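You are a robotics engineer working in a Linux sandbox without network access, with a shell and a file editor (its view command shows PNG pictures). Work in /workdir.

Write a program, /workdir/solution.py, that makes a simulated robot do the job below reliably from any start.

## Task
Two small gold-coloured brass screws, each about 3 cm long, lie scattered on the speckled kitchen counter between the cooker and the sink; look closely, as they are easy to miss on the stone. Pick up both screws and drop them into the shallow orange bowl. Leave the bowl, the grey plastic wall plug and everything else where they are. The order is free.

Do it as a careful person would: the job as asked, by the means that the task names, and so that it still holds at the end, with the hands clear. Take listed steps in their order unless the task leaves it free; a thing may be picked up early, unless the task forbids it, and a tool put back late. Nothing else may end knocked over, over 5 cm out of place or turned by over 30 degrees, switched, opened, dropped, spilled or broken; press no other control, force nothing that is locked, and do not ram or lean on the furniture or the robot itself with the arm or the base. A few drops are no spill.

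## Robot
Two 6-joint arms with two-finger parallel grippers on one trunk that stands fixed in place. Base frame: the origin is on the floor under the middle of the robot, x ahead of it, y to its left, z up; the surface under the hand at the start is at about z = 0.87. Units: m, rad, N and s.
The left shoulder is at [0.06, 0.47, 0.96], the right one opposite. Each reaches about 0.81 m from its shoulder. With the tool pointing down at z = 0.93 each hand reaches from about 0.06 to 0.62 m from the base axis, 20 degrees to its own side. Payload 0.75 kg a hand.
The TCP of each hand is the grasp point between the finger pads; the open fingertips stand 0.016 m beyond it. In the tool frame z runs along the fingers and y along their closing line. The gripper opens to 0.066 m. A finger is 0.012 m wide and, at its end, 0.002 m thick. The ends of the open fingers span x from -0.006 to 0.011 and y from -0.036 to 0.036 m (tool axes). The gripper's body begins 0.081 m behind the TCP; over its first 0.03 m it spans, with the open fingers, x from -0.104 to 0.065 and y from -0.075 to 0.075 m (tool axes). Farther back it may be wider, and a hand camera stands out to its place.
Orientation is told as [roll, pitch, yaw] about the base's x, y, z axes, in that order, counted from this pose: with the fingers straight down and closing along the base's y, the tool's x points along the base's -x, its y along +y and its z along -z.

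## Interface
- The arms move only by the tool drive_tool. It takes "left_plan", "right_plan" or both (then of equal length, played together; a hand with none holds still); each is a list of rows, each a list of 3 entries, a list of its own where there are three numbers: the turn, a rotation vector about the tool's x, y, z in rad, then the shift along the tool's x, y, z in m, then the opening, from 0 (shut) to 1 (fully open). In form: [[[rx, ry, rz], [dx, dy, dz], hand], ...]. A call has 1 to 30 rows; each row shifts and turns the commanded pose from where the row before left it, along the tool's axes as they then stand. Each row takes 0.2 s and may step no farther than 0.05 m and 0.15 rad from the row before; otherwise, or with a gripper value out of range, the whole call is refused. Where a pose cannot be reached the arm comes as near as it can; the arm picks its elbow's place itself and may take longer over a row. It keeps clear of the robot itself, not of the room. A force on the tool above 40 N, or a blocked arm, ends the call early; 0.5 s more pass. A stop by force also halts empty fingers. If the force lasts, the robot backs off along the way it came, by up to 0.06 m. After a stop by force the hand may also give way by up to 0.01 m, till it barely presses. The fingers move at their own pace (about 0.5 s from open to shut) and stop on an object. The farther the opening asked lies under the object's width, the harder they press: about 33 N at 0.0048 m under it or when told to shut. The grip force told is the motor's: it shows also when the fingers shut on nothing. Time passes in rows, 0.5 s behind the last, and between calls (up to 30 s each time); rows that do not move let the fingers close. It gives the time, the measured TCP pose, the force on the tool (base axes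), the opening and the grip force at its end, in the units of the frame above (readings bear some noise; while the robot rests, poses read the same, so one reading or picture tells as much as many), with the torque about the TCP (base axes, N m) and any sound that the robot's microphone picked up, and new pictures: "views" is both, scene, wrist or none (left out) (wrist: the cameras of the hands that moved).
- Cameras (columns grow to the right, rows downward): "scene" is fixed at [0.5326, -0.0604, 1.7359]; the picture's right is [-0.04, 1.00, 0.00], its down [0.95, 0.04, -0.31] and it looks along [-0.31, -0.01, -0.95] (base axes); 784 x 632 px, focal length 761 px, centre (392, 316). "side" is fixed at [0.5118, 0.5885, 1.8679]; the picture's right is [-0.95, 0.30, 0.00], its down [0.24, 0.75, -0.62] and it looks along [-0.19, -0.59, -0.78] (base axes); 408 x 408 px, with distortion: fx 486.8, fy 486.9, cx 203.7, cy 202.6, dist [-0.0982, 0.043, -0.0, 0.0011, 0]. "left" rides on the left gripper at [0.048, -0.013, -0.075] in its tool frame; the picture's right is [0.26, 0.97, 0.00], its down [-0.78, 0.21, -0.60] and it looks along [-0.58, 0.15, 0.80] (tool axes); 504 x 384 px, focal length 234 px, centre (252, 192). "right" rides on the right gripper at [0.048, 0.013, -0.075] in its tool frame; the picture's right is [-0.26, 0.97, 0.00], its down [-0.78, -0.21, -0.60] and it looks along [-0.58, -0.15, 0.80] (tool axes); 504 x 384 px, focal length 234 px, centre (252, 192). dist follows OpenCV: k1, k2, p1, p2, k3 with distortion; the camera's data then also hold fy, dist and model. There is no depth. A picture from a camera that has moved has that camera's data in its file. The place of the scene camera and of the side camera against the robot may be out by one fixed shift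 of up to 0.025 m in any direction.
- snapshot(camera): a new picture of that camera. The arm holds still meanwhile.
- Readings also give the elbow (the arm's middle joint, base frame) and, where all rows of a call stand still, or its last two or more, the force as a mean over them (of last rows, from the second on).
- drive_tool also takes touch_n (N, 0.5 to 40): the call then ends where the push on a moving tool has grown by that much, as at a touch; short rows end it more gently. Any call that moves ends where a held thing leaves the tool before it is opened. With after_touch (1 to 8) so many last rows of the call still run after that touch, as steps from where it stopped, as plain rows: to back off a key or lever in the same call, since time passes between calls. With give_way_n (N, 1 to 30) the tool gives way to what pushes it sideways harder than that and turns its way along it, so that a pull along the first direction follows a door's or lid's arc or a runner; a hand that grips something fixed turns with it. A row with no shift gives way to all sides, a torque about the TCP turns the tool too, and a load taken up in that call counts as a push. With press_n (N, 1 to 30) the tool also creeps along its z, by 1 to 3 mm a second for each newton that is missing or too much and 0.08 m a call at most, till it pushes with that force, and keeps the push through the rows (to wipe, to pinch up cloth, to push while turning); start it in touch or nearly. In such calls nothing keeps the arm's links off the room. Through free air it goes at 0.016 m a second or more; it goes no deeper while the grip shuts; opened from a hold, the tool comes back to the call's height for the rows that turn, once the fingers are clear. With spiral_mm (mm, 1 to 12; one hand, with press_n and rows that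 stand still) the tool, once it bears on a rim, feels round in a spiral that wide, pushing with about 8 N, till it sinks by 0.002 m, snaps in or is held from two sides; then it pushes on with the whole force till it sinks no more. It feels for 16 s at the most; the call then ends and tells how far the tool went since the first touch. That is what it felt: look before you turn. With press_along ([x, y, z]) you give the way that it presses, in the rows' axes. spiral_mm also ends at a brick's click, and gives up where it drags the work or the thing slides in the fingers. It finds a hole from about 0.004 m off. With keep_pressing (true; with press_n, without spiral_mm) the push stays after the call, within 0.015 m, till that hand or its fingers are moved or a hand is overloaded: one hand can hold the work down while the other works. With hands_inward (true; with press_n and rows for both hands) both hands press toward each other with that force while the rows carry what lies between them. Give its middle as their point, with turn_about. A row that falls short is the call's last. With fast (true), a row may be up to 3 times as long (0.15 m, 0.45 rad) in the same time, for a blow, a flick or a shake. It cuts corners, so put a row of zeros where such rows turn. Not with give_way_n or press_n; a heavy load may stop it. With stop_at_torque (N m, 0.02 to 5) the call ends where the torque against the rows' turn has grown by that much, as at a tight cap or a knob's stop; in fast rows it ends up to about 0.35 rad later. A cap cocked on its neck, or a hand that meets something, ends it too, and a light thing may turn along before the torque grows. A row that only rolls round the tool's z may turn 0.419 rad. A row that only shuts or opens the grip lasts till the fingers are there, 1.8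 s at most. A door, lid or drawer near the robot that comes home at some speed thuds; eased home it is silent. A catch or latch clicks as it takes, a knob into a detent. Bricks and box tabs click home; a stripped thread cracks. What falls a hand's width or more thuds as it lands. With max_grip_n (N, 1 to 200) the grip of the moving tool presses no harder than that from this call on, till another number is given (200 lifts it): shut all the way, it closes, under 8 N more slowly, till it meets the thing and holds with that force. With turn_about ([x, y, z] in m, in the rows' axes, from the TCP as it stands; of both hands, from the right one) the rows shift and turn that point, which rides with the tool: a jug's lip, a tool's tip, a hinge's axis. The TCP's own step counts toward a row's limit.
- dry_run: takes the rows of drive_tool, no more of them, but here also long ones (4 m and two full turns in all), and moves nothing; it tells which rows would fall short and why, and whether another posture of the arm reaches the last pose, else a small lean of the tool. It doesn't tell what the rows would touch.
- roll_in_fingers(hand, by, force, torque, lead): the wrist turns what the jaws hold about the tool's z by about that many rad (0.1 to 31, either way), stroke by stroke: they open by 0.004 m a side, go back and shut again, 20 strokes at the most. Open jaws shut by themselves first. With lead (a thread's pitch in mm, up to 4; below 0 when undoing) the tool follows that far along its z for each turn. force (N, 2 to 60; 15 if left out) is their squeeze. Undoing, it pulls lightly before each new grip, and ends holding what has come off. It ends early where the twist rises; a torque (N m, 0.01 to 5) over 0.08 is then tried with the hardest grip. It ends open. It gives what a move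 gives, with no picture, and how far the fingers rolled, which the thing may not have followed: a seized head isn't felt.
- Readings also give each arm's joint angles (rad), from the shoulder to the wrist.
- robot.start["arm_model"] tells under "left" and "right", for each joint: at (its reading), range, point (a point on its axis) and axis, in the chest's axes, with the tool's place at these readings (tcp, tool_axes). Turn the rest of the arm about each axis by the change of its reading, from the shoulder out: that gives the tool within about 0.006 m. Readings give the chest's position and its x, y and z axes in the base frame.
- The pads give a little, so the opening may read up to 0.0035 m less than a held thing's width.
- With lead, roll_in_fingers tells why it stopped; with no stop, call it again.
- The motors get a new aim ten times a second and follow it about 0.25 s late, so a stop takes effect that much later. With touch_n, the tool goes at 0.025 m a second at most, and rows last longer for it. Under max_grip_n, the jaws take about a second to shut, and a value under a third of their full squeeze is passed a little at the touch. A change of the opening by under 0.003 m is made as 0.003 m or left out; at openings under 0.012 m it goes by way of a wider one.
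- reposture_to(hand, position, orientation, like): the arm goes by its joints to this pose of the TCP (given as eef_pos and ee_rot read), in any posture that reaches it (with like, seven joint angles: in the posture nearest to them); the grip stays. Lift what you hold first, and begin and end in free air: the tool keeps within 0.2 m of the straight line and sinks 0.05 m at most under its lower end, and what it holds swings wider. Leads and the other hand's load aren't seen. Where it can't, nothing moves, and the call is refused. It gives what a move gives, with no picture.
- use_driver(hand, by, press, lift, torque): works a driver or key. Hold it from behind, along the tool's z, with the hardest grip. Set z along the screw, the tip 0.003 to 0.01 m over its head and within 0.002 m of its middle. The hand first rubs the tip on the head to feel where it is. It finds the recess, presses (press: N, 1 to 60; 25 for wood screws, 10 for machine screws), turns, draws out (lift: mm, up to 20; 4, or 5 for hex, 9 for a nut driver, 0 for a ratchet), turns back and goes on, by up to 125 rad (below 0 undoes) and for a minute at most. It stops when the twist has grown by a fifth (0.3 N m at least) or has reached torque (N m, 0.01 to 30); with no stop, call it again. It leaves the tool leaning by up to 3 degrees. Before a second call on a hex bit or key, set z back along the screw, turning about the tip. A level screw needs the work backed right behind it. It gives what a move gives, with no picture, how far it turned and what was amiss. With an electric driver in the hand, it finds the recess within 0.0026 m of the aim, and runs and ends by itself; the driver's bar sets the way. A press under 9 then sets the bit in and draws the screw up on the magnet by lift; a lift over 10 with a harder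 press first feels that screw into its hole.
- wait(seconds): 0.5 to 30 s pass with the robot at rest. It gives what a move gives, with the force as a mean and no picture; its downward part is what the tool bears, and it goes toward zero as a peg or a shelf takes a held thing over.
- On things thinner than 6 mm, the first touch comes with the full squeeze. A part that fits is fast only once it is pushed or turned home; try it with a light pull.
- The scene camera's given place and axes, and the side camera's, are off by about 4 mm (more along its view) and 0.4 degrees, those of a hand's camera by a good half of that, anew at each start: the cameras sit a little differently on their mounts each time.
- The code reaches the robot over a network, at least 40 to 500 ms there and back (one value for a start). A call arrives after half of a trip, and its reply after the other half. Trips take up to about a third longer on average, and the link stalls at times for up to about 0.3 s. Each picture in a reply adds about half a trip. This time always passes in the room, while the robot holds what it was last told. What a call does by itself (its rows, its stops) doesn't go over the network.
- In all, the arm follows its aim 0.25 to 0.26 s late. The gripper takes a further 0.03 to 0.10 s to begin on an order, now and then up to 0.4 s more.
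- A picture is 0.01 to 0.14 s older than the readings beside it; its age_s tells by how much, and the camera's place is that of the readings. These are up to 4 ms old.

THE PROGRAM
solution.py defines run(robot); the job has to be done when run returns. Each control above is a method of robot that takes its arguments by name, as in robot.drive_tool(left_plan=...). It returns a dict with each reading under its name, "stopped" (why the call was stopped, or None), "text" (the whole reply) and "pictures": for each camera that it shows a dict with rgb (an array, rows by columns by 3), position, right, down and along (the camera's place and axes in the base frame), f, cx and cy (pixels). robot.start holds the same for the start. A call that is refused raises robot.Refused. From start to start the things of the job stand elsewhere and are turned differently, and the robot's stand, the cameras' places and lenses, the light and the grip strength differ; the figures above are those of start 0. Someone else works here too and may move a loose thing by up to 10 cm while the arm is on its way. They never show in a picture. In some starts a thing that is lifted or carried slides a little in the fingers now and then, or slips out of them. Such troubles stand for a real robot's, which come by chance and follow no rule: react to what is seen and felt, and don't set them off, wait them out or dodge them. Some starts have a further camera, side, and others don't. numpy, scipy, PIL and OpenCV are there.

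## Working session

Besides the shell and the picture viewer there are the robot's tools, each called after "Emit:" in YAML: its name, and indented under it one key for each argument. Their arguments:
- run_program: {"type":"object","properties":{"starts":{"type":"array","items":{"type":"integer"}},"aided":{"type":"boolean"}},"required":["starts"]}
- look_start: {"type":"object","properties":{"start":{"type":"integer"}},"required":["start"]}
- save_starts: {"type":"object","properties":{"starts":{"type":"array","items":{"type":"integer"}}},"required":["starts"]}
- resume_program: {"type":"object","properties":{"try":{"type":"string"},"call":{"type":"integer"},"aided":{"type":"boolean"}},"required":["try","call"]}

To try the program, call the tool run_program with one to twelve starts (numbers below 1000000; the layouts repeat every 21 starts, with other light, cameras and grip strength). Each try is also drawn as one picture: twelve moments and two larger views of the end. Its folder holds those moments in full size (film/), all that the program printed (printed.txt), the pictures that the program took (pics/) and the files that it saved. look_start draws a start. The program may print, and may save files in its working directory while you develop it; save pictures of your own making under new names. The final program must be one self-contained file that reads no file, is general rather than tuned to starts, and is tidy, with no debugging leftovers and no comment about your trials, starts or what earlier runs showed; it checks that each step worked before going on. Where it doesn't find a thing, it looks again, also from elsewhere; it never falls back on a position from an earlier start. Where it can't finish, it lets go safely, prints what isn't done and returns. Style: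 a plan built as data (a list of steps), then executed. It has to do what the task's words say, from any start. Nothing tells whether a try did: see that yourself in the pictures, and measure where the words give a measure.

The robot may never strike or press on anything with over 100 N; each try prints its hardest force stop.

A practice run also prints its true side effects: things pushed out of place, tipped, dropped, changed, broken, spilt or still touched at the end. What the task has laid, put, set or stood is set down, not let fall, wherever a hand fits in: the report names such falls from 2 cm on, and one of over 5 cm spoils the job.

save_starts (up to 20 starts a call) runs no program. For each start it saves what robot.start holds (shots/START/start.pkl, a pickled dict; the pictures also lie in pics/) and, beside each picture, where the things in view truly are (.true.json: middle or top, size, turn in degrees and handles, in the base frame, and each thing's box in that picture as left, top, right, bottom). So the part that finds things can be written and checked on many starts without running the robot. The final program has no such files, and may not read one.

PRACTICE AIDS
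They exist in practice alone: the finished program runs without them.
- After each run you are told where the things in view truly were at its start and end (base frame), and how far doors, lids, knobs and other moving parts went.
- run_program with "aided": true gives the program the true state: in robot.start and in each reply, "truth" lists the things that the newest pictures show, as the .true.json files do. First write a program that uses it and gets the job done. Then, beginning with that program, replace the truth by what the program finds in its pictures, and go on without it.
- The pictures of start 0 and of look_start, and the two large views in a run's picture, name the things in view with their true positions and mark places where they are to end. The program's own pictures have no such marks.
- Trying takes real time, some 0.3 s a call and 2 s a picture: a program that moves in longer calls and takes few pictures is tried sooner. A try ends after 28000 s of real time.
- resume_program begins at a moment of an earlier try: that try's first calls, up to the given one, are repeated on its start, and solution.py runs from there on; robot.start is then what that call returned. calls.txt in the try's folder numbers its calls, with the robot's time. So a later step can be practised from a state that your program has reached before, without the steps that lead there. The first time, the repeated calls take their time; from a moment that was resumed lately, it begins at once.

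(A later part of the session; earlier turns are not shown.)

```bash
cd /workdir && wc -l dev/main.py && sed -n 1,420p dev/main.py
```

```text
819 dev/main.py
"""Pick the two brass screws off the stone counter and drop them into the orange bowl.

Places are told in the frame of the map: a top view of the counter made from the scene camera.
Each hand picture is matched to the stone's speckle in that map, which tells where the hand truly is.
"""
import copy
from dataclasses import dataclass
from itertools import product

import cv2
import numpy as np
from scipy.optimize import least_squares
from scipy.spatial.transform import Rotation

MM = 0.001
COUNTER = 0.87
SCREW_COUNT = 2
SCREW_LENGTH, SCREW_RADIUS = 0.030, 0.003
BOWL_WALL = np.array([[0.0, 0.005], [0.032, 0.005], [0.048, 0.009], [0.062, 0.020],
                      [0.070, 0.035], [0.0735, 0.051]])          # (radius, height)
BOWL_FLOOR, BOWL_RADIUS = BOWL_WALL[0, 1], BOWL_WALL[-1, 0]
MAP_CORNER, MAP_SHAPE = np.array([0.15, -0.55]), (700, 1100)     # 1 mm a cell

TOOL_DOWN = np.diag([-1.0, 1.0, -1.0])
TIP = np.array([0.002, 0.0, 0.016])                              # middle of the fingertips, from the TCP
FULL_GAP, RELEASE_GAP, EMPTY_GAP = 0.066, 0.016, 0.0015
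PINCH_WAYS = [(0.022, 0.0), (0.016, 0.005), (0.016, -0.005)]     # (gap, shift along the screw), tried in turn
TRAVEL = 0.095                                                   # fingertips over the counter, clear of the rim
SLACK = 0.02                                                     # a rising hand trails its aim by about this much
TOO_COSTLY = 60                                                  # a pose that costs more is out of reach or blocked
FAINT, CLEAR = 0.05, 0.09                                        # how well a screw stands out
SEARCH_PLACES = [(0.31, 0.26), (0.42, 0.26), (0.53, 0.2), (0.5, 0.05), (0.4, 0.05), (0.3, 0.07)]
MAX_ROUNDS = 24


class StepFailed(Exception):
    """A step did not have its effect."""


class NothingFound(Exception):
    """No camera shows anything more to work on."""


# ---------------------------------------------------------------- geometry

def turn(vector):
    return Rotation.from_rotvec(vector).as_matrix()


def turn_between(first, second):
    """The rotation vector, in base axes, that takes the first axes to the second."""
    return Rotation.from_matrix(second @ first.T).as_rotvec()


def heading(angle):
    return np.array([np.cos(angle), np.sin(angle)])


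def line_angle(angle):
    """An angle between two undirected lines, folded to within a quarter turn."""
    return (angle + np.pi / 2) % np.pi - np.pi / 2


@dataclass
class Pose:
    """The middle of the fingertips and the tool's axes."""
    tip: np.ndarray
    axes: np.ndarray

    @property
    def height(self):
        return self.tip[2] - COUNTER

    def at_height(self, height):
        """This pose slid along the fingers to that height over the counter."""
        along = self.axes[:, 2]
        return Pose(self.tip + along * (height - self.height) / along[2], self.axes)

    def raised(self, by):
        return Pose(self.tip + (0, 0, by), self.axes)

    def toward(self, other, part):
        return Pose(self.tip + part * (other.tip - self.tip),
                    turn(part * turn_between(self.axes, other.axes)) @ self.axes)

    def off(self, other):
        """Distance and angle to the other pose."""
        return np.linalg.norm(other.tip - self.tip), np.linalg.norm(turn_between(self.axes, other.axes))


@dataclass
class Screw:
    place: np.ndarray
    angle: float
    score: float

    @property
    def point(self):
        return np.append(self.place, COUNTER + SCREW_RADIUS)

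    def distance_to(self, place):
        along = np.clip((place - self.place) @ heading(self.angle), -SCREW_LENGTH / 2, SCREW_LENGTH / 2)
        return np.linalg.norm(place - self.place - along * heading(self.angle))

    def same_as(self, other):
        return other.distance_to(self.place) < 0.004

    def twist_from(self, pose):
        """The turn about the vertical that brings the fingers' faces in line with the screw."""
        return line_angle(self.angle - np.arctan2(pose.axes[1, 0], pose.axes[0, 0]))


# ---------------------------------------------------------------- seeing

def blur(image, sigma):
    return cv2.GaussianBlur(image, (0, 0), sigma)


def median(image, size, scale, zero=0):
    """A median filter for small values, by way of 8 bits."""
    coded = np.clip(image * scale + zero + 0.5, 0, 255).astype(np.uint8)
    return (cv2.medianBlur(coded, size).astype(np.float32) - zero) / scale


def disc(size):
    return cv2.getStructuringElement(cv2.MORPH_ELLIPSE, (size, size))


class View:
    """A picture with its pinhole camera."""

    def __init__(self, picture):
        self.lens = np.array([[picture["f"], 0, picture["cx"] - 0.5],
                              [0, picture.get("fy", picture["f"]), picture["cy"] - 0.5], [0, 0, 1]])
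        self.rgb = np.ascontiguousarray(picture["rgb"], np.uint8)
        if picture.get("dist") is not None:
            self.rgb = cv2.undistort(self.rgb, self.lens, np.array(picture["dist"], float))
        self.position = np.array(picture["position"], float)
        self.axes = Rotation.from_matrix(np.column_stack([picture[k] for k in ("right", "down", "along")])).as_matrix()

    def moved(self, shift, rotation, pivot):
        view = copy.copy(self)
        view.position = pivot + shift + rotation @ (self.position - pivot)
        view.axes = rotation @ self.axes
        return view

    def pixels(self, points):
        seen = (points - self.position) @ self.axes @ self.lens.T
        return seen[..., :2] / seen[..., 2:]

    def places(self, pixels, height):
        """Where the rays of these pixels pass that height over the counter."""
        rays = np.column_stack([pixels, np.ones(len(pixels))]) @ np.linalg.inv(self.lens).T @ self.axes.T
        return self.position[:2] + rays[:, :2] * (COUNTER + height - self.position[2]) / np.minimum(rays[:, 2:], -1e-3)


class TopView:
    """A view redrawn from straight above on the map's grid, for things at one height."""

    def __init__(self, view, height=0.0):
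        above = view.position[2] - COUNTER - height
        sharp_within = np.sqrt(3 * MM * view.lens[0, 0] * above)
        cell = (view.position[:2] - MAP_CORNER) / MM
        self.first = np.clip(cell - sharp_within / MM, 0, np.array(MAP_SHAPE) - 64).astype(int)
        last = np.clip(cell + sharp_within / MM, self.first + 64, MAP_SHAPE).astype(int)
        self.corner = MAP_CORNER + self.first * MM
        rows, columns = last - self.first
        origin = np.append(self.corner - MM / 4 - view.position[:2], -above)
        warp = view.lens @ view.axes.T @ np.column_stack([[0, MM / 2, 0], [MM / 2, 0, 0], origin])
        rgba = np.dstack([view.rgb, np.full(view.rgb.shape[:2], 255, np.uint8)])
        fine = cv2.warpPerspective(rgba, warp, (2 * columns, 2 * rows), flags=cv2.INTER_LINEAR | cv2.WARP_INVERSE_MAP)
        image = cv2.resize(fine, (columns, rows), interpolation=cv2.INTER_AREA).astype(np.float32)
        x, y = np.ogrid[:rows, :columns]
        x, y = origin[0] + x * MM, origin[1] + y * MM
        ahead = x * view.axes[0, 2] + y * view.axes[1, 2] - above * view.axes[2, 2] > 0
        self.seen = (image[..., 3] > 254) & ahead & (x * x + y * y + above * above < sharp_within ** 2)
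        self.rgb = image[..., :3]
        self.grey = self.rgb.mean(2)

    def stone(self):
        """Where the speckled stone shows: a wide area that is rough in every direction."""
        level = blur(self.grey, 5)
        dx, dy = np.gradient(blur(self.grey, 0.8)) / (level + 25)
        rough = np.min([median(np.abs(dx * c + dy * s), 11, 2000) for c, s in heading(np.arange(4) * np.pi / 4).T], 0)
        rough[~self.seen] = 0
        plain = rough > 0.015
        if plain.sum() < 400:
            return np.zeros_like(self.seen)
        glare = level > 1.25 * np.median(level[plain])
        mask = rough > np.where(glare, 0.006, max(0.011, 0.33 * np.median(rough[plain])))
        mask = cv2.morphologyEx(mask.astype(np.uint8), cv2.MORPH_OPEN, disc(13))
        _, labels, stats, _ = cv2.connectedComponentsWithStats(mask)
        areas = stats[:, cv2.CC_STAT_AREA] * (np.arange(len(stats)) > 0)
        return (areas > 0.05 * areas.max())[labels]

    def speckle(self):
        """The stone's pattern at even contrast, and zero elsewhere."""
        detail = blur(self.grey, 0.8) - blur(self.grey, 4)
        return (detail / (np.sqrt(blur(detail * detail, 6)) + 2) * self.stone()).astype(np.float32)


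def match_speckle(pattern, view, search):
    """Pixels of the view, and the places in the map that show the same piece of stone."""
    half = 14
    top = TopView(view)
    own = top.speckle()
    padded = np.pad(pattern, half + search)
    places, shifts = [], []
    for i, j in product(range(half, own.shape[0] - half, half), range(half, own.shape[1] - half, half)):
        piece = own[i - half:i + half + 1, j - half:j + half + 1]
        cells = np.argwhere(piece != 0)
        if len(cells) < 0.6 * piece.size:
            continue
        a, b = top.first + (i, j)
        window = padded[a:a + 2 * (half + search) + 1, b:b + 2 * (half + search) + 1]
        fit = cv2.matchTemplate(window, piece, cv2.TM_CCORR) / len(cells)
        u, v = np.unravel_index(np.argmax(fit), fit.shape)
        if fit[u, v] < 0.25 or min(u, v) == 0 or max(u, v) == 2 * search:
            continue
        fine = [(low - high) / (2 * (low + high - 2 * fit[u, v]) - 1e-9)
                for low, high in ((fit[u - 1, v], fit[u + 1, v]), (fit[u, v - 1], fit[u, v + 1]))]
        places.append(top.corner + (cells.mean(0) + (i - half, j - half)) * MM)
        shifts.append((np.add((u, v), fine) - search) * MM)
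    if not places:
        return np.empty((0, 2)), np.empty((0, 2))
    places, shifts = np.array(places), np.array(shifts)
    apart = np.linalg.norm(places[:, None] - places, axis=2)
    alike = np.linalg.norm(shifts[:, None] - shifts, axis=2) < 0.0015 + 0.12 * np.minimum(apart, 0.06)
    chosen = alike[np.argmax(alike.sum(1))]
    points = np.column_stack([places, np.full(len(places), COUNTER)])
    return view.pixels(points[chosen]), (places + shifts)[chosen]


def register(pattern, view, pivot, guess, doubt):
    """The shift and turn about the pivot (six numbers) that lay the view onto the map, or None."""
    error = guess
    for search in (45, 7, 3):
        pixels, places = match_speckle(pattern, view.moved(error[:3], turn(error[3:]), pivot), search)
        if len(pixels) < 6:
            return None

        def misfit(trial):
            miss = view.moved(trial[:3], turn(trial[3:]), pivot).places(pixels, 0.0) - places
            return np.append(miss.ravel() / (0.4 * MM), (trial - guess) / doubt)

        fit = least_squares(misfit, error, loss="soft_l1", x_scale=doubt)
        error = fit.x
    good = (np.linalg.norm(fit.fun[:-6].reshape(-1, 2), axis=1) < 2).sum()
    print(f"      DEV reg {good}/{len(pixels)} {(error[:3] * 1e3).round(1)} {np.degrees(error[3:]).round(1)}")
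    plausible = np.linalg.norm(error[:3]) < 0.06 and np.linalg.norm(error[3:]) < 0.25
    return error if plausible and good >= max(8, 0.6 * len(pixels)) else None


def orange(rgb):
    red, green, blue = np.moveaxis(rgb.astype(np.float32), -1, 0)
    return ((red > 50) & (red - blue > 0.45 * red) & (red - green > 0.12 * red)).astype(np.uint8)


def beyond_bowl(view, pixels, middles):
    """How far the rays of these pixels pass outside a bowl standing at each of the middles."""
    return np.min([np.linalg.norm(view.places(pixels, height) - middles[..., None, :], axis=-1) - radius
                   for radius, height in BOWL_WALL[2:]], 0)


def find_bowl(view):
    """The bowl's middle, from the part of its outline that shows, or None."""
    mask = cv2.morphologyEx(orange(view.rgb), cv2.MORPH_OPEN, disc(3))
    _, labels, stats, _ = cv2.connectedComponentsWithStats(mask)
    vivid = view.rgb[..., 0].astype(int) - view.rgb[..., 2] > 90
    counts = np.bincount(labels[vivid & (mask > 0)], minlength=len(stats))
    mask = ((counts > 60) & (counts > 0.3 * stats[:, cv2.CC_STAT_AREA]))[labels].astype(np.uint8)
    outlines = cv2.findContours(mask, cv2.RETR_EXTERNAL, cv2.CHAIN_APPROX_NONE)[0]
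    if not outlines:
        return None
    pixels = np.vstack(outlines)[:, 0].astype(float)
    pixels = pixels[::max(1, len(pixels) // 300)]
    rim = view.places(pixels, BOWL_WALL[-1, 1])
    biggest = view.places(max(outlines, key=cv2.contourArea)[:, 0], BOWL_WALL[-1, 1])
    grid = np.median(biggest, 0) + np.mgrid[-0.1:0.1:0.004, -0.1:0.1:0.004].reshape(2, -1).T
    misses = beyond_bowl(view, pixels, grid)
    middle = grid[np.argmax((np.abs(misses) < 0.004).sum(1) - (misses > 0.007).sum(1))]
    fitting = pixels[np.abs(beyond_bowl(view, pixels, middle)) < 0.005]
    if len(fitting) < 20:
        return None
    middle = least_squares(lambda trial: beyond_bowl(view, fitting, trial) / MM, middle, loss="soft_l1", x_scale=MM).x
    spokes = rim[np.abs(beyond_bowl(view, pixels, middle)) < 0.004] - middle
    sectors = len(np.unique(np.arctan2(spokes[:, 1], spokes[:, 0]) // np.radians(10)))
    print(f"      DEV bowl {middle.round(4)} sectors {sectors} out {(beyond_bowl(view, pixels, middle) > 0.007).mean():.2f}")
    return middle if sectors >= 14 else None


def fit_bar(strength, start):
    """The screw-sized bar through this cell of a top view: its middle cell, its angle, and how well it stands out."""
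    along, across = np.mgrid[-40.0:41, -9.0:10]
    body = (np.abs(along) <= 19) & (np.abs(across) <= 4)

    def strip(cell, angle):
        cos, sin = heading(angle)
        cells = np.float32([cell[0] + along * cos - across * sin, cell[1] + along * sin + across * cos])
        return cv2.remap(strength, cells[1], cells[0], cv2.INTER_LINEAR), cells

    def best_along(angle):
        means = np.convolve(strip(start, angle)[0][12:69, 8:11].mean(1), np.ones(29) / 29, "valid")
        return means.max(), start + (np.argmax(means) - 14) * heading(angle), angle

    _, cell, angle = max(map(best_along, np.arange(24) * np.pi / 24), key=lambda bar: bar[0])
    for _ in range(3):
        values, cells = strip(cell, angle)
        level = max(np.percentile(values[body], 90), 1e-6)
        weights = np.clip(values[body] - 0.3 * level, 0, 0.4 * level) + 1e-9
        cell = np.average(cells[:, body], 1, weights)
        spread = np.cov(cells[:, body], aweights=weights, bias=True)
        angle = 0.5 * np.arctan2(2 * spread[0, 1], spread[0, 0] - spread[1, 1])
    values = strip(cell, angle)[0]
    line = values[:, 8:11].mean(1)
    thirds = line[27:54].reshape(3, -1).mean(1)
    sides = max(values[26:55, 1:5].mean(), values[26:55, -5:-1].mean(), 0)
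    ends = max(line[15:21].mean(), line[60:66].mean(), 0)
    return cell, angle, float((thirds.mean() + thirds.min()) / 2 - sides / 2 - ends / 2)


def find_bars(top, strength, allowed):
    """The screw-sized bars of a top view, clearest first."""
    strength = strength.astype(np.float32)
    soft = blur(strength, 1.5) * allowed
    peaks = (soft == cv2.dilate(soft, disc(9))) & (soft > 0.8 * FAINT)
    bars = [fit_bar(strength, start) for start in np.argwhere(peaks)[np.argsort(-soft[peaks])][:40]]
    screws = []
    for cell, angle, score in sorted(bars, key=lambda bar: -bar[2]):
        screw = Screw(top.corner + cell * MM, angle, score)
        if score > FAINT and not any(screw.same_as(other) for other in screws):
            screws.append(screw)
    return screws


def screws_on_counter(view, bowl):
    """Short bars that are yellower than the stone round them."""
    top = TopView(view, SCREW_RADIUS)
    stone = top.stone()
    if stone.sum() < 400:
        return []
    soft = blur(top.rgb, 0.8)
    counter = cv2.morphologyEx(stone.astype(np.uint8), cv2.MORPH_CLOSE, disc(31))
    counter[cv2.dilate(cv2.erode(orange(soft), disc(11)), disc(17)) > 0] = 0
    grey, yellow = soft.mean(2), soft[..., :2].mean(2) - soft[..., 2]
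    bands = np.array_split(np.argsort(grey[stone]), 12)
    yellow -= np.interp(grey, *([np.median(values[band]) for band in bands] for values in (grey[stone], yellow[stone])))
    yellow *= counter
    gold = (yellow - median(yellow, 21, 1.5, 64)) / (blur(grey, 8) + 30) * counter
    screws = find_bars(top, gold, cv2.erode(counter, disc(9)))
    return [screw for screw in screws
            if beyond_bowl(view, view.pixels(screw.point[None]), bowl)[0] > 0.002]


def screws_in_bowl(view, bowl):
    """Short bars that are darker than the bowl's floor."""
    top = TopView(view, BOWL_FLOOR + SCREW_RADIUS)
    cells = np.moveaxis(np.indices(top.seen.shape), 0, -1)
    floor = cv2.morphologyEx(orange(top.rgb) * top.seen, cv2.MORPH_CLOSE, disc(17))
    floor = cv2.erode(floor, disc(7)) * (np.linalg.norm(top.corner + cells * MM - bowl, axis=-1) < 0.058)
    red = blur(top.rgb[..., 0], 0.8)
    dark = (1 - red / (median(red, 21, 1) + 1)) * floor
    print("      DEV in bowl", [(s.place.round(3).tolist(), round(s.score, 3)) for s in find_bars(top, dark, floor)])
    return [screw for screw in find_bars(top, dark, floor) if screw.score > CLEAR]


# ---------------------------------------------------------------- moving

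def hand_outline(gap):
    """Points on the outside of the hand, in tool axes from the fingertips' middle."""
    fingers = [(x * (0.006 + 0.35 * back), y * (gap / 2 + 0.002 + min(0.5 * back, 0.027)), -back)
               for back in np.arange(0, 0.075, 0.01) for x in (-1, 0, 1) for y in (-1, 1)]
    rail = product((-0.025, 0.025), np.linspace(-0.075, 0.075, 7), (-0.086,))
    camera = product((0.045, 0.065), (-0.025, 0, 0.025), (-0.084,))
    bracket = product((-0.104, -0.08, -0.055), (-0.028, 0, 0.028), (-0.1,))
    return np.array([*fingers, *rail, *camera, *bracket])


def bowl_clearance(tips, axes, gap, bowl):
    """For each of many poses, the least distance between the hand and the bowl's wall."""
    points = tips[:, None] + hand_outline(gap) @ axes.transpose(0, 2, 1)
    section = np.stack([np.linalg.norm(points[..., :2] - bowl, axis=-1), points[..., 2] - COUNTER], -1)
    least = np.inf
    for start, edge in zip(BOWL_WALL[1:], np.diff(BOWL_WALL[1:], axis=0)):
        part = np.clip((section - start) @ edge / (edge @ edge), 0, 1)
        least = np.minimum(least, np.linalg.norm(section - start - part[..., None] * edge, axis=-1).min(1))
    return least


def over(value, limit, scale):
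    """A cost that begins where the value passes the limit."""
    return (np.maximum(value - limit, 0) / scale) ** 2


def under(value, limit, scale):
    return over(-value, -limit, scale)


class Arm:
    """One arm: what it was told, what it reads, and how far the truth lies from the reading."""

    def __init__(self, robot, side):
        self.robot, self.side = robot, side
        model = robot.start["arm_model"][side]
        shoulder, elbow, wrist = (np.array(model["point"][joint]) for joint in (1, 3, 5))
        self.shoulder = shoulder + robot.start["chest position"]
        self.stretch = np.linalg.norm(elbow - shoulder) + np.linalg.norm(wrist - elbow)
        self.hand_length = np.linalg.norm(model["tcp"] - wrist) + TIP[2]
        self.rest = Pose(np.array([0.30, self.shoulder[1], COUNTER + 0.26]), TOOL_DOWN)
        self.error, self.located = np.zeros(6), False
        self.note(robot.start)
        self.aim, self.gap = self.read, self.width

    def note(self, reply):
        axes = Rotation.from_euler("xyz", reply[self.side + "_ee_rot"]).as_matrix() @ TOOL_DOWN
        self.read = Pose(reply[self.side + "_eef_pos"] + axes @ TIP, axes)
        self.width = reply[self.side + "_width"]
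        self.pictures = reply["pictures"]

    @property
```

```bash
cd /workdir && sed -n 420,1000p dev/main.py
```

```text
    @property
    def pose(self):
        return Pose(self.read.tip + self.error[:3], turn(self.error[3:]) @ self.read.axes)

    @property
    def lag(self):
        return self.read.tip - self.aim.tip

    @property
    def holding(self):
        return self.gap == 0 and self.width > EMPTY_GAP

    def as_read(self, pose):
        return Pose(pose.tip - self.error[:3], turn(-self.error[3:]) @ pose.axes)

    def move(self, *goals, speed, gap=None, views="none"):
        """Go through poses given in the map's frame."""
        self.drive([self.as_read(goal) for goal in goals], speed, gap, views)

    def nudge(self, goal, speed, views="none"):
        """Go to a nearby pose, leading the hand by as much as it now trails its aim."""
        goal = self.as_read(goal)
        self.drive([Pose(goal.tip - self.lag, self.aim.axes @ self.read.axes.T @ goal.axes)], speed, None, views)

    def rise(self, height, speed=0.1, views="none"):
        """Take up the joints' slack straight upward, then draw back along the fingers."""
        if self.pose.height < height:
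            self.move(self.pose.raised(SLACK), self.pose.at_height(height).raised(SLACK), speed=speed, views=views)

    def grip(self, gap, views="none"):
        self.drive([self.aim] * 3, 1.0, gap, views)

    def drive(self, aims, speed, gap=None, views="none"):
        """Go through aims given as the arm reads them, in rows short enough for the speed."""
        self.gap = self.gap if gap is None else gap
        path = [self.aim]
        for aim in aims:
            start = path[-1]
            distance, angle = start.off(aim)
            count = int(max(distance / (0.2 * speed), angle / 0.1)) + 1
            path += [start.toward(aim, (k + 1) / count) for k in range(count)]
        path.append(path[-1])
        while len(path) > 1:
            part, path = path[:31], path[30:]
            rows = [[(a.axes.T @ turn_between(a.axes, b.axes)).tolist(),
                     (a.axes.T @ (b.tip - b.axes @ TIP - a.tip + a.axes @ TIP)).tolist(),
                     min(self.gap / FULL_GAP, 1.0)] for a, b in zip(part, part[1:])]
            reply = self.robot.drive_tool(**{self.side + "_plan": rows}, views=views if len(path) < 2 else "none")
            self.note(reply)
            self.aim = part[-1]
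            print(f"      DEV t{reply['time']} {self.side} at {self.pose.tip.round(4)} lag {(self.lag * 1e3).round(1)} {np.degrees(turn_between(self.aim.axes, self.read.axes)).round(1)} F {reply[self.side + '_wrist_force']} w {self.width} {reply['stopped']} {reply['text'].split('chest axes')[1].splitlines()[1:]}")
            if reply["stopped"]:
                passed = [a.toward(b, k / 8) for a, b in zip(part, part[1:]) for k in range(9)]
                self.aim = min(passed, key=lambda pose: np.dot(pose.off(self.read), (1, 0.1)))
                raise StepFailed(f"the {self.side} arm was stopped: {reply['stopped']}")

    def picture(self, camera):
        if camera not in self.pictures:
            self.pictures.update(self.robot.snapshot(camera=camera)["pictures"])
        return View(self.pictures[camera])

    def locate(self, pattern):
        """Match the hand camera's picture to the map, and give its view in the map's frame."""
        view = self.picture(self.side)
        doubt = np.repeat((0.004, 0.02) if self.located else (0.03, 0.08), 3)
        error = register(pattern, view, self.read.tip, self.error, doubt)
        if error is not None:
            self.error, self.located = error, True
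        return view.moved(self.error[:3], turn(self.error[3:]), self.read.tip)

    def strain(self, tips, axes):
        """For each of many poses, a cost that rises as the arm nears its full stretch."""
        wrists = tips - self.error[:3] - self.hand_length * axes[:, :, 2] @ turn(self.error[3:])
        reach = np.linalg.norm(wrists - self.shoulder, axis=1)
        return over(reach, self.stretch - 0.045, 0.012) + over(reach, self.stretch - 0.015, 0.001)

    def outward(self, place):
        x, y = place - self.shoulder[:2]
        return np.arctan2(y, x)

    def postures(self, place, yaws, pitches, rolls):
        """Tool axes for each yaw with each lean along and across the fingers' faces, and what each costs."""
        angles = np.array(list(product(yaws, np.radians(pitches), np.radians(rolls))))
        twist = (angles[:, 0] - self.outward(place) + np.pi) % (2 * np.pi) - np.pi
        angles[:, 0] = self.outward(place) + twist
        cost = (twist / 2) ** 2 + over(np.abs(twist), 2.2, 0.1) + over(np.abs(angles[:, 0]), 2.7, 0.05)
        cost += (angles[:, 1] / 0.4) ** 2 + (angles[:, 2] / 0.14) ** 2
        return Rotation.from_euler("ZYX", angles).as_matrix() @ TOOL_DOWN, cost

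    def plan_look(self, place, height):
        """A pose from which the hand camera looks down on the place."""
        axes, cost = self.postures(place, [self.outward(place)], np.arange(-40, 1, 4), [0])
        tips = np.append(place, COUNTER) - height * axes[:, :, 2] / -axes[:, 2:, 2]
        return cheapest(tips, axes, cost + self.strain(tips, axes))

    def plan_pinch(self, screw, gap, bowl):
        """A pose with the fingertips either side of the screw."""
        axes, cost = self.postures(screw.place, (screw.angle, screw.angle + np.pi),
                                   np.arange(-40, 41, 4), np.arange(-30, 31, 2))
        tips = np.tile(screw.point, (len(axes), 1))
        cost += self.strain(tips, axes) + 0.3 * self.strain(tips - TRAVEL * axes[:, :, 2], axes)
        clearance = bowl_clearance(tips - (0, 0, SCREW_RADIUS), axes, gap, bowl)
        return cheapest(tips, axes, cost + under(clearance, 0.014, 0.004) + under(clearance, 0.005, 0.0004))

    def plan_drop(self, bowl, lying):
        """A pose that holds a screw just over the bowl's floor, beside those lying there."""
        outward = self.outward(bowl)
        axes, posture_cost = self.postures(bowl, [outward], np.arange(-54, 1, 2), [0])
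        options = []
        for short, aside, fall in product((0, 0.01, 0.02, 0.03), (-0.019, -0.011, 0.011, 0.019),
                                          np.arange(0.01, 0.046, 0.005)):
            place = bowl - short * heading(outward) + aside * heading(outward + np.pi / 2)
            tips = np.tile(np.append(place, COUNTER + BOWL_FLOOR + fall), (len(axes), 1))
            tips[:, 2] += SCREW_LENGTH / 2 * np.abs(axes[:, 2, 0])
            clearance = bowl_clearance(tips, axes, RELEASE_GAP, bowl)
            cost = posture_cost / 2 + (np.hypot(short, aside) / 0.025) ** 2 + over(fall, 0.01, 0.006)
            cost += self.strain(tips, axes) + under(clearance, 0.012, 0.004) + under(clearance, 0.005, 0.0004)
            cost += sum(under(screw.distance_to(place), 0.02, 0.008) for screw in lying)
            options.append(cheapest(tips, axes, cost))
        return min(options, key=lambda option: option[1])


def cheapest(tips, axes, costs):
    best = np.argmin(costs)
    return Pose(tips[best], axes[best]), costs[best]


# ---------------------------------------------------------------- the job

class Job:
    """What is known of the counter, and the steps. Each step checks its effect or raises StepFailed."""

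    def __init__(self, robot):
        self.robot = robot
        self.arms = [Arm(robot, side) for side in ("left", "right")]
        self.pattern = self.bowl = self.screw = self.pinch_pose = self.drop_pose = None
        self.loose, self.lying, self.missed = [], [], []
        self.gap, self.shift = PINCH_WAYS[0]
        self.lifted = self.in_bowl = 0

    @property
    def done(self):
        return self.in_bowl >= SCREW_COUNT and all(screw.score < CLEAR for screw in self.loose)

    def misses_at(self, screw):
        return sum(np.linalg.norm(screw.place - place) < 0.02 for place in self.missed)

    def cost(self, arm, screw):
        return max(arm.plan_pinch(screw, PINCH_WAYS[-1][0], self.bowl)[1], 0) + arm.plan_drop(self.bowl, [])[1]

    def worth_fetching(self, screws):
        tries = [screw for screw in screws if self.misses_at(screw) < (5 if screw.score > CLEAR else 1)]
        return [screw for screw in tries if min(self.cost(arm, screw) for arm in self.arms) < TOO_COSTLY]

    def count_bowl(self, view):
        self.lying = screws_in_bowl(view, self.bowl)
        self.in_bowl = max(self.in_bowl, min(len(self.lying), self.lifted))

    def look(self):
        """Locate the working hand, follow the bowl if it shows, and give the hand camera's view."""
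        view = self.arm.locate(self.pattern)
        for source in (self.arm.picture("scene"), view):
            bowl = find_bowl(source)
            if bowl is not None:
                self.bowl = bowl
                return view, True
        return view, False

    def clear_view(self):
        for arm in self.arms:
            if arm.pose.off(arm.rest)[0] > 0.05:
                arm.rise(TRAVEL)
                arm.move(arm.rest, speed=0.18, gap=FULL_GAP)
            if arm.pose.off(arm.rest)[0] > 0.08:
                raise StepFailed(f"the {arm.side} hand does not get to its resting place")

    def survey(self):
        view = View(self.robot.snapshot(camera="scene")["pictures"]["scene"])
        self.pattern, self.bowl, self.loose = TopView(view).speckle(), find_bowl(view), []
        if self.bowl is not None:
            self.count_bowl(view)
            print("      DEV screws", [(s.place.round(3).tolist(), round(s.score, 3)) for s in screws_on_counter(view, self.bowl)])
            self.loose = self.worth_fetching(screws_on_counter(view, self.bowl))

    def search(self):
        """Look over the counter with the hand cameras, until the bowl and a screw are found."""
        for self.arm in self.arms:
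            arm = self.arm
            side = np.sign(arm.shoulder[1])
            places = [np.array([x, side * y]) for x, y in SEARCH_PLACES]
            for place in places if self.bowl is None else [self.bowl] + places:
                pose, cost = arm.plan_look(place, 0.15)
                if cost > TOO_COSTLY:
                    continue
                arm.move(pose, speed=0.18, gap=FULL_GAP, views="both")
                view, _ = self.look()
                if self.bowl is not None:
                    self.count_bowl(view)
                    self.loose = self.worth_fetching([screw for screw in screws_on_counter(view, self.bowl)
                                                      if screw.score > CLEAR])
                    if self.loose or self.done:
                        return self.clear_view()
            self.clear_view()
        raise NothingFound("no further screw is in sight and reach" if self.bowl is not None else "the bowl is not in sight")

    def choose(self):
        self.screw = min(self.loose, key=lambda screw: (self.misses_at(screw), -screw.score))
        self.arm = min(self.arms, key=lambda arm: self.cost(arm, self.screw))
        self.gap, self.shift = PINCH_WAYS[self.misses_at(self.screw) % len(PINCH_WAYS)]
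        self.missed.append(self.screw.place)

    def spot_screw(self, within):
        view, _ = self.look()
        found = screws_on_counter(view, self.bowl)
        print("      DEV screws", [(s.place.round(4).tolist(), round(np.degrees(s.angle)), round(s.score, 3)) for s in found])
        found = [s for s in found if s.score > CLEAR and np.linalg.norm(s.place - self.screw.place) < within]
        if not found:
            raise StepFailed("the screw is not where it was")
        self.screw = min(found, key=lambda screw: np.linalg.norm(screw.place - self.screw.place))

    def hover(self):
        for looks in range(5):
            self.pinch_pose, cost = self.arm.plan_pinch(self.screw, self.gap, self.bowl)
            print("      DEV cost", round(cost, 2), np.degrees(Rotation.from_matrix(self.pinch_pose.axes @ TOOL_DOWN).as_euler("ZYX")).round())
            if cost > TOO_COSTLY:
                raise StepFailed("the fingers cannot get at the screw")
            above = self.pinch_pose.at_height(TRAVEL)
            distance, angle = self.arm.pose.off(above)
            if looks and distance < 0.035 and angle < 0.3:
                return
            self.arm.move(above, speed=0.18, gap=FULL_GAP, views="both")
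            self.spot_screw(0.04)
        raise StepFailed("the hand does not get over the screw")

    def follow_screw(self):
        """Aim the pinch at the screw as it lies now, and tell how far the hand is off: along, across, in angle."""
        self.spot_screw(0.012)
        axes = turn([0, 0, self.screw.twist_from(self.pinch_pose)]) @ self.pinch_pose.axes
        self.pinch_pose = Pose(self.screw.point + np.append(self.shift * heading(self.screw.angle), 0), axes)
        if bowl_clearance(self.pinch_pose.at_height(0).tip[None], axes[None], self.gap, self.bowl)[0] < 0.003:
            raise StepFailed("the bowl is in the fingers' way")
        landing = self.arm.pose.at_height(SCREW_RADIUS)
        along, across, _ = (self.pinch_pose.tip - landing.tip) @ landing.axes
        print(f"      DEV miss {along * 1e3:.1f} {across * 1e3:.1f} {np.degrees(self.screw.twist_from(landing)):.1f} h {self.arm.pose.height * 1e3:.1f}")
        return np.abs([along, across, self.screw.twist_from(landing)])

    def line_up(self):
        arm = self.arm
        arm.move(self.pinch_pose.at_height(0.04), speed=0.1, gap=self.gap, views="both")
        miss = self.follow_screw()
        for height in (0.022, 0.018, 0.016, 0.014):
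            arm.nudge(self.pinch_pose.at_height(height), speed=0.05, views="both")
            miss = self.follow_screw()
            if np.all(miss < (0.003, 0.002, 0.08)):
                return
        if np.any(miss > (0.005, 0.004, 0.2)):
            raise StepFailed("the fingers do not line up with the screw")

    def touch_down(self):
        """Go down in short steps until the hand no longer follows."""
        arm = self.arm
        lowest = -(hand_outline(self.gap) @ self.pinch_pose.axes[2]).min()
        arm.nudge(self.pinch_pose.at_height(lowest + 0.004), speed=0.03)
        free_lag = arm.lag[2]
        for _ in range(7):
            arm.drive([arm.aim.raised(-0.003)], speed=0.02)
            if arm.lag[2] > free_lag + 0.002 and arm.pose.height < lowest + 0.005:
                break
            if arm.lag[2] > free_lag + 0.008:
                raise StepFailed("a finger has landed on something")
        else:
            raise StepFailed("the fingers do not meet the counter")
        if np.any(self.follow_screw() > (0.007, self.gap / 2 - 0.003, 0.35)):
            raise StepFailed("the screw is not between the fingers")

    def pinch(self):
        self.arm.grip(0.0)
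        if not self.arm.holding:
            raise StepFailed("the fingers closed on nothing")

    def check_hold(self):
        if not self.arm.holding:
            raise StepFailed("the screw has left the fingers")

    def lift(self):
        self.arm.rise(0.02, speed=0.06, views="both")
        self.check_hold()
        self.lifted += 1
        self.missed.pop()

    def carry(self):
        """Rise on the way to the bowl, and follow the bowl until the hand is over it."""
        arm = self.arm
        self.look()
        route = []
        if arm.pose.height < TRAVEL - SLACK:
            up = arm.pose.at_height(TRAVEL)
            way = self.bowl - up.tip[:2]
            free = max(1 - (BOWL_RADIUS + 0.07) / np.linalg.norm(way), 0)
            route = [arm.pose.raised(SLACK), Pose(up.tip + np.append(free * way, 0.01), up.axes)]
        for _ in range(4):
            self.drop_pose, cost = arm.plan_drop(self.bowl, self.lying)
            print("      DEV drop", round(cost, 2), self.drop_pose.tip.round(3), np.degrees(Rotation.from_matrix(self.drop_pose.axes @ TOOL_DOWN).as_euler("ZYX")).round())
            if cost > TOO_COSTLY:
                raise StepFailed("the hand cannot reach into the bowl")
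            expected = self.bowl
            arm.move(*route, self.drop_pose.at_height(TRAVEL), speed=0.12, views="both")
            self.check_hold()
            view, seen = self.look()
            if not seen:
                raise StepFailed("the bowl is not under the hand")
            if np.linalg.norm(self.bowl - expected) < 0.006:
                return
            self.count_bowl(view)
            route = []
        raise StepFailed("the hand does not get over the bowl")

    def lower(self):
        arm, expected = self.arm, self.bowl
        arm.move(self.drop_pose.at_height(self.drop_pose.height + 0.014), speed=0.08)
        arm.nudge(self.drop_pose, speed=0.05, views="both")
        self.check_hold()
        view, _ = self.look()
        column, row = view.pixels(arm.pose.tip).astype(int)
        orange_round_tips = orange(view.rgb[max(row - 60, 0):row, max(column - 60, 0):column + 60]).mean()
        if np.linalg.norm(self.bowl - expected) > 0.02 or orange_round_tips < 0.3:
            raise StepFailed("the bowl is no longer under the hand")
        if arm.pose.off(self.drop_pose)[0] > 0.018:
            raise StepFailed("the hand does not get down into the bowl")

    def release(self):
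        arm, before = self.arm, self.in_bowl
        arm.grip(RELEASE_GAP)
        arm.rise(TRAVEL)
        arm.grip(FULL_GAP, views="both")
        self.count_bowl(self.look()[0])
        if not self.lying:
            raise StepFailed("the screw does not show in the bowl")
        self.in_bowl = max(self.in_bowl, before + 1)

    def put_back(self):
        """Lay a screw that cannot be delivered on a free spot near where it was taken."""
        arm = self.arm
        away = self.pinch_pose.tip[:2] - self.bowl
        place = self.bowl + away * max(1, (BOWL_RADIUS + 0.04) / np.linalg.norm(away))
        spot = Pose(np.append(place, COUNTER + 0.003), self.pinch_pose.axes)
        arm.rise(TRAVEL)
        arm.move(spot.at_height(TRAVEL), spot, speed=0.08)
        arm.grip(RELEASE_GAP)


LOOK = [("move the hands out of the view", Job.clear_view),
        ("look over the counter", Job.survey)]
SEARCH = [("look again with the hand cameras", Job.search)]
PICK = [("choose a screw and a hand", Job.choose),
        ("hover over the screw", Job.hover),
        ("line the fingers up with it", Job.line_up),
        ("touch the counter", Job.touch_down),
        ("pinch the screw", Job.pinch),
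        ("lift it", Job.lift)]
DROP = [("carry it over the bowl", Job.carry),
        ("lower it into the bowl", Job.lower),
        ("let it go", Job.release)]
PUT_BACK = [("lay the screw back on the counter", Job.put_back)]


def next_plan(job, failures):
    """The steps that lead on from the present state."""
    if job.arm.holding:
        return (DROP if failures % 3 else PUT_BACK) + LOOK
    if failures or job.pattern is None:
        return LOOK
    return PICK + DROP + LOOK if job.loose else SEARCH


def run(robot):
    job = Job(robot)
    failures, trouble = 0, "too many tries failed"
    for _ in range(MAX_ROUNDS):
        try:
            for name, step in next_plan(job, failures):
                print(name)
                step(job)
            failures = 0
            if job.done:
                print("Done: both screws are in the bowl.")
                return
        except NothingFound as failure:
            trouble = failure
            break
        except (StepFailed, robot.Refused) as failure:
            print(f"  that failed: {failure}")
            failures += 1
    for name, step in (PUT_BACK if job.arm.holding else []) + LOOK[:1]:
        try:
            step(job)
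        except (StepFailed, robot.Refused) as failure:
            print(f"Could not {name}: {failure}")
    print(f"Not done: {job.in_bowl} of {SCREW_COUNT} screws are known to be in the bowl; {trouble}.")
```

```bash
cd /workdir && cat dev/t6.py; echo ------; cat dev/t7.py; echo ------; cat dev/t8.py; echo -----; cat dev/mont.py; ls runs; ls dev
```

```text
import sys,time,io,contextlib; sys.path.insert(0,'dev'); sys.path.insert(0,'.')
from mont import *; import solution as S
import json,pickle,os
ims=[]
N=sorted(int(x) for x in os.listdir('shots'))
for i in N:
    s=pickle.load(open(f'shots/{i}/start.pkl','rb'))
    t=json.load(open(f'shots/{i}/pics/000_scene.true.json'))
    T=[x for x in t['things'] if x['name']=='wood screw']; B=[x for x in t['things'] if x['name']=='bowl'][0]
    t0=time.time()
    v=S.View(s['pictures']['scene'])

    with contextlib.redirect_stdout(io.StringIO()) as f: b=S.find_bowl(v); c=S.screws_on_counter(v,b); assert not S.screws_in_bowl(v,b)
    line=f'{i} {time.time()-t0:.1f}s bowl {None if b is None else ((b-B["centre"][:2])*1e3).round()} {f.getvalue().split("in bowl")[1].strip()} '
    for o in c[:4]:
        x=min(T,key=lambda x:np.linalg.norm(o.place-x['centre'][:2])); d=o.place-x['centre'][:2]
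        ok=np.linalg.norm(d)<.035
        line+=f"| {'T' if ok else 'F'} {o.score:.3f} "+(f"{d[0]*1e3:.0f},{d[1]*1e3:.0f} a{np.degrees(S.line_angle(o.angle-np.radians(x['yaw']+90))):.0f} " if ok else f"{o.place.round(2)}")
    print(line)
    if i in (4,17,20,28,29,32,0,13,30):
        top=S.TopView(v); im=top.rgb[...,::-1].copy(); im[...,0]+=top.stone()*100
        ims.append(np.clip(im,0,255).astype(np.uint8))
cv2.imwrite('dev/m0.png',mont(ims,3,(640,408)))
------
import sys,glob,json; sys.path.insert(0,'dev'); sys.path.insert(0,'.')
from mont import *; import solution as S
def load(f):
    p=json.load(open(f.replace('.png','.json'))); p['rgb']=cv2.imread(f)[...,::-1]; return p
ims=[]
for d,h in (('005_start17','left'),('005_start9','right'),('005_start0','right')):
    F=sorted(glob.glob(f'runs/{d}/pics/*_{h}.png'))[-4:]
    ims+=[cv2.imread(f) for f in F[1:]]
    for f in sorted(glob.glob(f'runs/{d}/pics/*_scene.png'))[-3:]:
        v=S.View(load(f)); print(f); b=S.find_bowl(v)
    u=v.pixels(np.append(b,0.88)).astype(int)
    ims.append(cv2.resize(cv2.imread(f)[u[1]-64:u[1]+64,u[0]-84:u[0]+84],(504,384),interpolation=cv2.INTER_CUBIC))
cv2.imwrite('dev/m0.png',mont(ims,4))
------
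import sys,pickle,time; sys.path.insert(0,'.')
import solution as S, numpy as np
class R: start=pickle.load(open('shots/0/start.pkl','rb'))
a=S.Arm(R,'left')
ang=lambda p: np.degrees(S.Rotation.from_matrix(p.axes@S.TOOL_DOWN).as_euler("ZYX")).round()
for d in np.arange(0.45,0.82,0.03):
    b=a.shoulder[:2]+d*S.heading(-0.7); t=time.time()
    p,c=a.plan_drop(b,[]); print(round(d,2),round(c,1),((p.tip-np.append(b,.87))*1e3).round(),ang(p),round(time.time()-t,2))
for r in (0.115,0.1,0.09,0.08,0.07):
  b=np.array([0.48,0.1]); line=str(r)
  for dirn in (np.pi,np.pi/2,-np.pi/2,0):
    for rel in (0,np.pi/4,np.pi/2):
        p,c=a.plan_pinch(S.Screw(b+r*S.heading(dirn),dirn+rel,1),0.016,b); line+=f' | {c:.0f} {ang(p)[1:]}'
  print(line)
for d in np.arange(0.55,0.75,0.03):
  line=str(round(d,2))
  for rel in (0,np.pi/4,np.pi/2):
        p,c=a.plan_pinch(S.Screw(a.shoulder[:2]+d*S.heading(-0.7),-0.7+rel,1),0.022,np.array([0.5,.4])); line+=f' | {c:.0f} {ang(p)[1:]}'
  print(line)
for x,y in S.SEARCH_PLACES:
    p,c=a.plan_look(np.array([x,y]),0.15); print(x,y,round(c,1),p.tip.round(2),ang(p))
-----
import sys,cv2,numpy as np
def mont(ims,cols,size=None):
    if size: ims=[cv2.resize(i,size,interpolation=cv2.INTER_AREA if i.shape[1]>size[0] else cv2.INTER_CUBIC) for i in ims]
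    while len(ims)%cols: ims.append(np.zeros_like(ims[0]))
    return np.vstack([np.hstack(ims[r:r+cols]) for r in range(0,len(ims),cols)])
003_start0
004_start9
005_start0
005_start17
005_start9
crops.py
m0.png
m1.png
main.py
mont.py
reg.py
t1.py
t2.py
t3.py
t4.py
t5.py
t6.py
t7.py
t8.py
v1.py
vis.py
```

```bash
cd /workdir && cp dev/main.py dev/v2.py && python dev/t6.py; grep -n "def screws_on_counter" -A 28 dev/v1.py; grep -n "def fit_bar" -A 32 dev/v1.py
```

```text
0 0.5s bowl [-12.   1.] [] | T 0.213 -13,2 a-0 | T 0.212 -13,3 a0 
1 0.4s bowl [10. -2.] [] | T 0.122 10,1 a1 | T 0.119 9,1 a-1 
2 0.4s bowl [ -4. -17.] [] | T 0.233 -5,-17 a0 | T 0.187 -4,-17 a-0 
3 0.4s bowl [-2. 15.] [] | T 0.276 -2,16 a-0 | T 0.243 -1,16 a0 
4 0.4s bowl [-15.  15.] [] | T 0.193 -16,15 a-1 | T 0.100 -13,14 a-1 | F 0.074 [0.8  0.19]| F 0.068 [ 0.3  -0.43]
5 0.5s bowl [-6. -7.] [] | F 0.186 [ 0.25 -0.51]| T 0.186 -6,-5 a-0 | T 0.168 -7,-6 a0 | F 0.115 [ 0.25 -0.06]
6 0.5s bowl [10. -8.] [] | T 0.173 11,-5 a-0 | T 0.119 11,-8 a-1 
7 0.5s bowl [  3. -19.] [] | T 0.218 4,-19 a-0 | T 0.173 4,-17 a-0 | F 0.076 [0.77 0.26]| F 0.076 [0.77 0.3 ]
8 0.5s bowl [ -9. -16.] [] | T 0.220 -8,-14 a0 | T 0.195 -7,-15 a0 | F 0.091 [0.75 0.22]| F 0.075 [0.75 0.25]
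9 0.5s bowl [5. 2.] [] | T 0.288 6,1 a0 | T 0.216 8,4 a-1 
10 0.5s bowl [ 3. -7.] [] | T 0.239 1,-6 a-0 | T 0.188 2,-6 a0 | F 0.060 [0.77 0.18]| F 0.057 [ 0.26 -0.01]
11 0.5s bowl [-3.  8.] [] | T 0.161 -3,8 a1 | T 0.141 -2,9 a0 | F 0.090 [0.75 0.24]| F 0.051 [0.76 0.04]
12 0.5s bowl [ 12. -15.] [] | T 0.298 14,-16 a-0 | T 0.272 15,-16 a-1 
13 0.4s bowl [-18.  -9.] [] | T 0.230 -15,-8 a1 | T 0.209 -17,-7 a1 | F 0.060 [0.8  0.26]
14 0.5s bowl [-19.  -2.] [] | T 0.198 -15,-3 a-2 | T 0.143 -17,3 a1 | F 0.077 [0.74 0.17]| F 0.064 [0.74 0.21]
15 0.4s bowl [16. -8.] [] | T 0.205 16,-6 a-0 | T 0.201 17,-8 a-0 
16 0.4s bowl [15.  8.] [] | T 0.264 13,9 a0 | T 0.196 13,8 a1 | F 0.061 [ 0.28 -0.46]| F 0.055 [ 0.28 -0.16]
17 0.5s bowl [-8. -4.] [] | T 0.193 -7,-3 a-1 | T 0.161 -8,-2 a0 
18 0.4s bowl [11.  3.] [] | T 0.182 12,4 a-1 | T 0.140 11,4 a1 
19 0.4s bowl [-7. 10.] [] | T 0.213 -10,9 a-0 | T 0.210 -7,9 a0 
20 0.5s bowl [ 7. -7.] [] | T 0.157 7,-5 a1 | T 0.148 6,-4 a-0 | F 0.067 [ 0.26 -0.12]| F 0.066 [0.78 0.23]
21 0.4s bowl [ 11. -12.] [] | T 0.211 12,-13 a0 | T 0.210 11,-12 a0 
22 0.4s bowl [  8. -10.] [] | F 0.222 [0.81 0.28]| T 0.205 8,-9 a-0 | T 0.200 8,-9 a0 
23 0.4s bowl [  9. -10.] [] | T 0.221 9,-10 a0 | T 0.167 9,-11 a-1 
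24 0.4s bowl [ 7. -4.] [] | T 0.282 6,-5 a0 | T 0.268 6,-4 a1 
25 0.4s bowl [15. -0.] [] | T 0.179 16,-1 a-1 | T 0.125 17,1 a1 
26 0.4s bowl [  8. -21.] [] | T 0.166 12,-22 a1 | T 0.160 12,-20 a-0 
27 0.5s bowl [-12.   5.] [] | T 0.158 -13,10 a-1 | T 0.084 -12,6 a-1 
28 0.5s bowl [-11. -11.] [] | T 0.162 -10,-9 a0 | F 0.096 [0.75 0.27]| T 0.069 -10,-13 a-0 | F 0.065 [0.77 0.28]
29 0.5s bowl [-14.  -4.] [] | T 0.203 -13,-2 a1 | T 0.186 -11,-2 a1 | F 0.087 [0.77 0.28]| F 0.080 [0.74 0.24]
30 0.5s bowl [3. 0.] [] | T 0.297 5,0 a0 | T 0.171 7,1 a-0 | F 0.102 [0.77 0.23]
31 0.5s bowl [-11.   0.] [] | T 0.213 -12,1 a-1 | T 0.145 -10,1 a2 | F 0.123 [0.42 0.02]| F 0.086 [0.76 0.22]
32 0.5s bowl [  2. -21.] [] | T 0.163 3,-21 a-1 | T 0.144 -0,-24 a0 
33 0.5s bowl [-15.   2.] [] | T 0.283 -13,3 a-1 | T 0.214 -12,4 a-0 | F 0.112 [0.75 0.23]| F 0.075 [0.25 0.18]
34 0.5s bowl [-13.  -0.] [] | T 0.254 -9,-1 a0 | T 0.233 -12,-0 a0 | F 0.062 [0.81 0.05]
35 0.5s bowl [13.  9.] [] | T 0.206 14,10 a-2 | T 0.188 13,13 a-1 
36 0.4s bowl [3. 9.] [] | T 0.206 1,7 a-1 | T 0.174 2,8 a0 | F 0.107 [0.77 0.19]| F 0.076 [0.79 0.23]
37 0.5s bowl [10.  1.] [] | T 0.234 9,1 a-1 | T 0.162 7,-0 a1 
38 0.4s bowl [12. 11.] [] | T 0.216 13,12 a-1 | T 0.197 13,12 a-0 | T 0.117 -14,-6 a-35 
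39 0.5s bowl [-3.  8.] [] | T 0.177 -4,10 a-2 | T 0.160 -3,10 a1 
```

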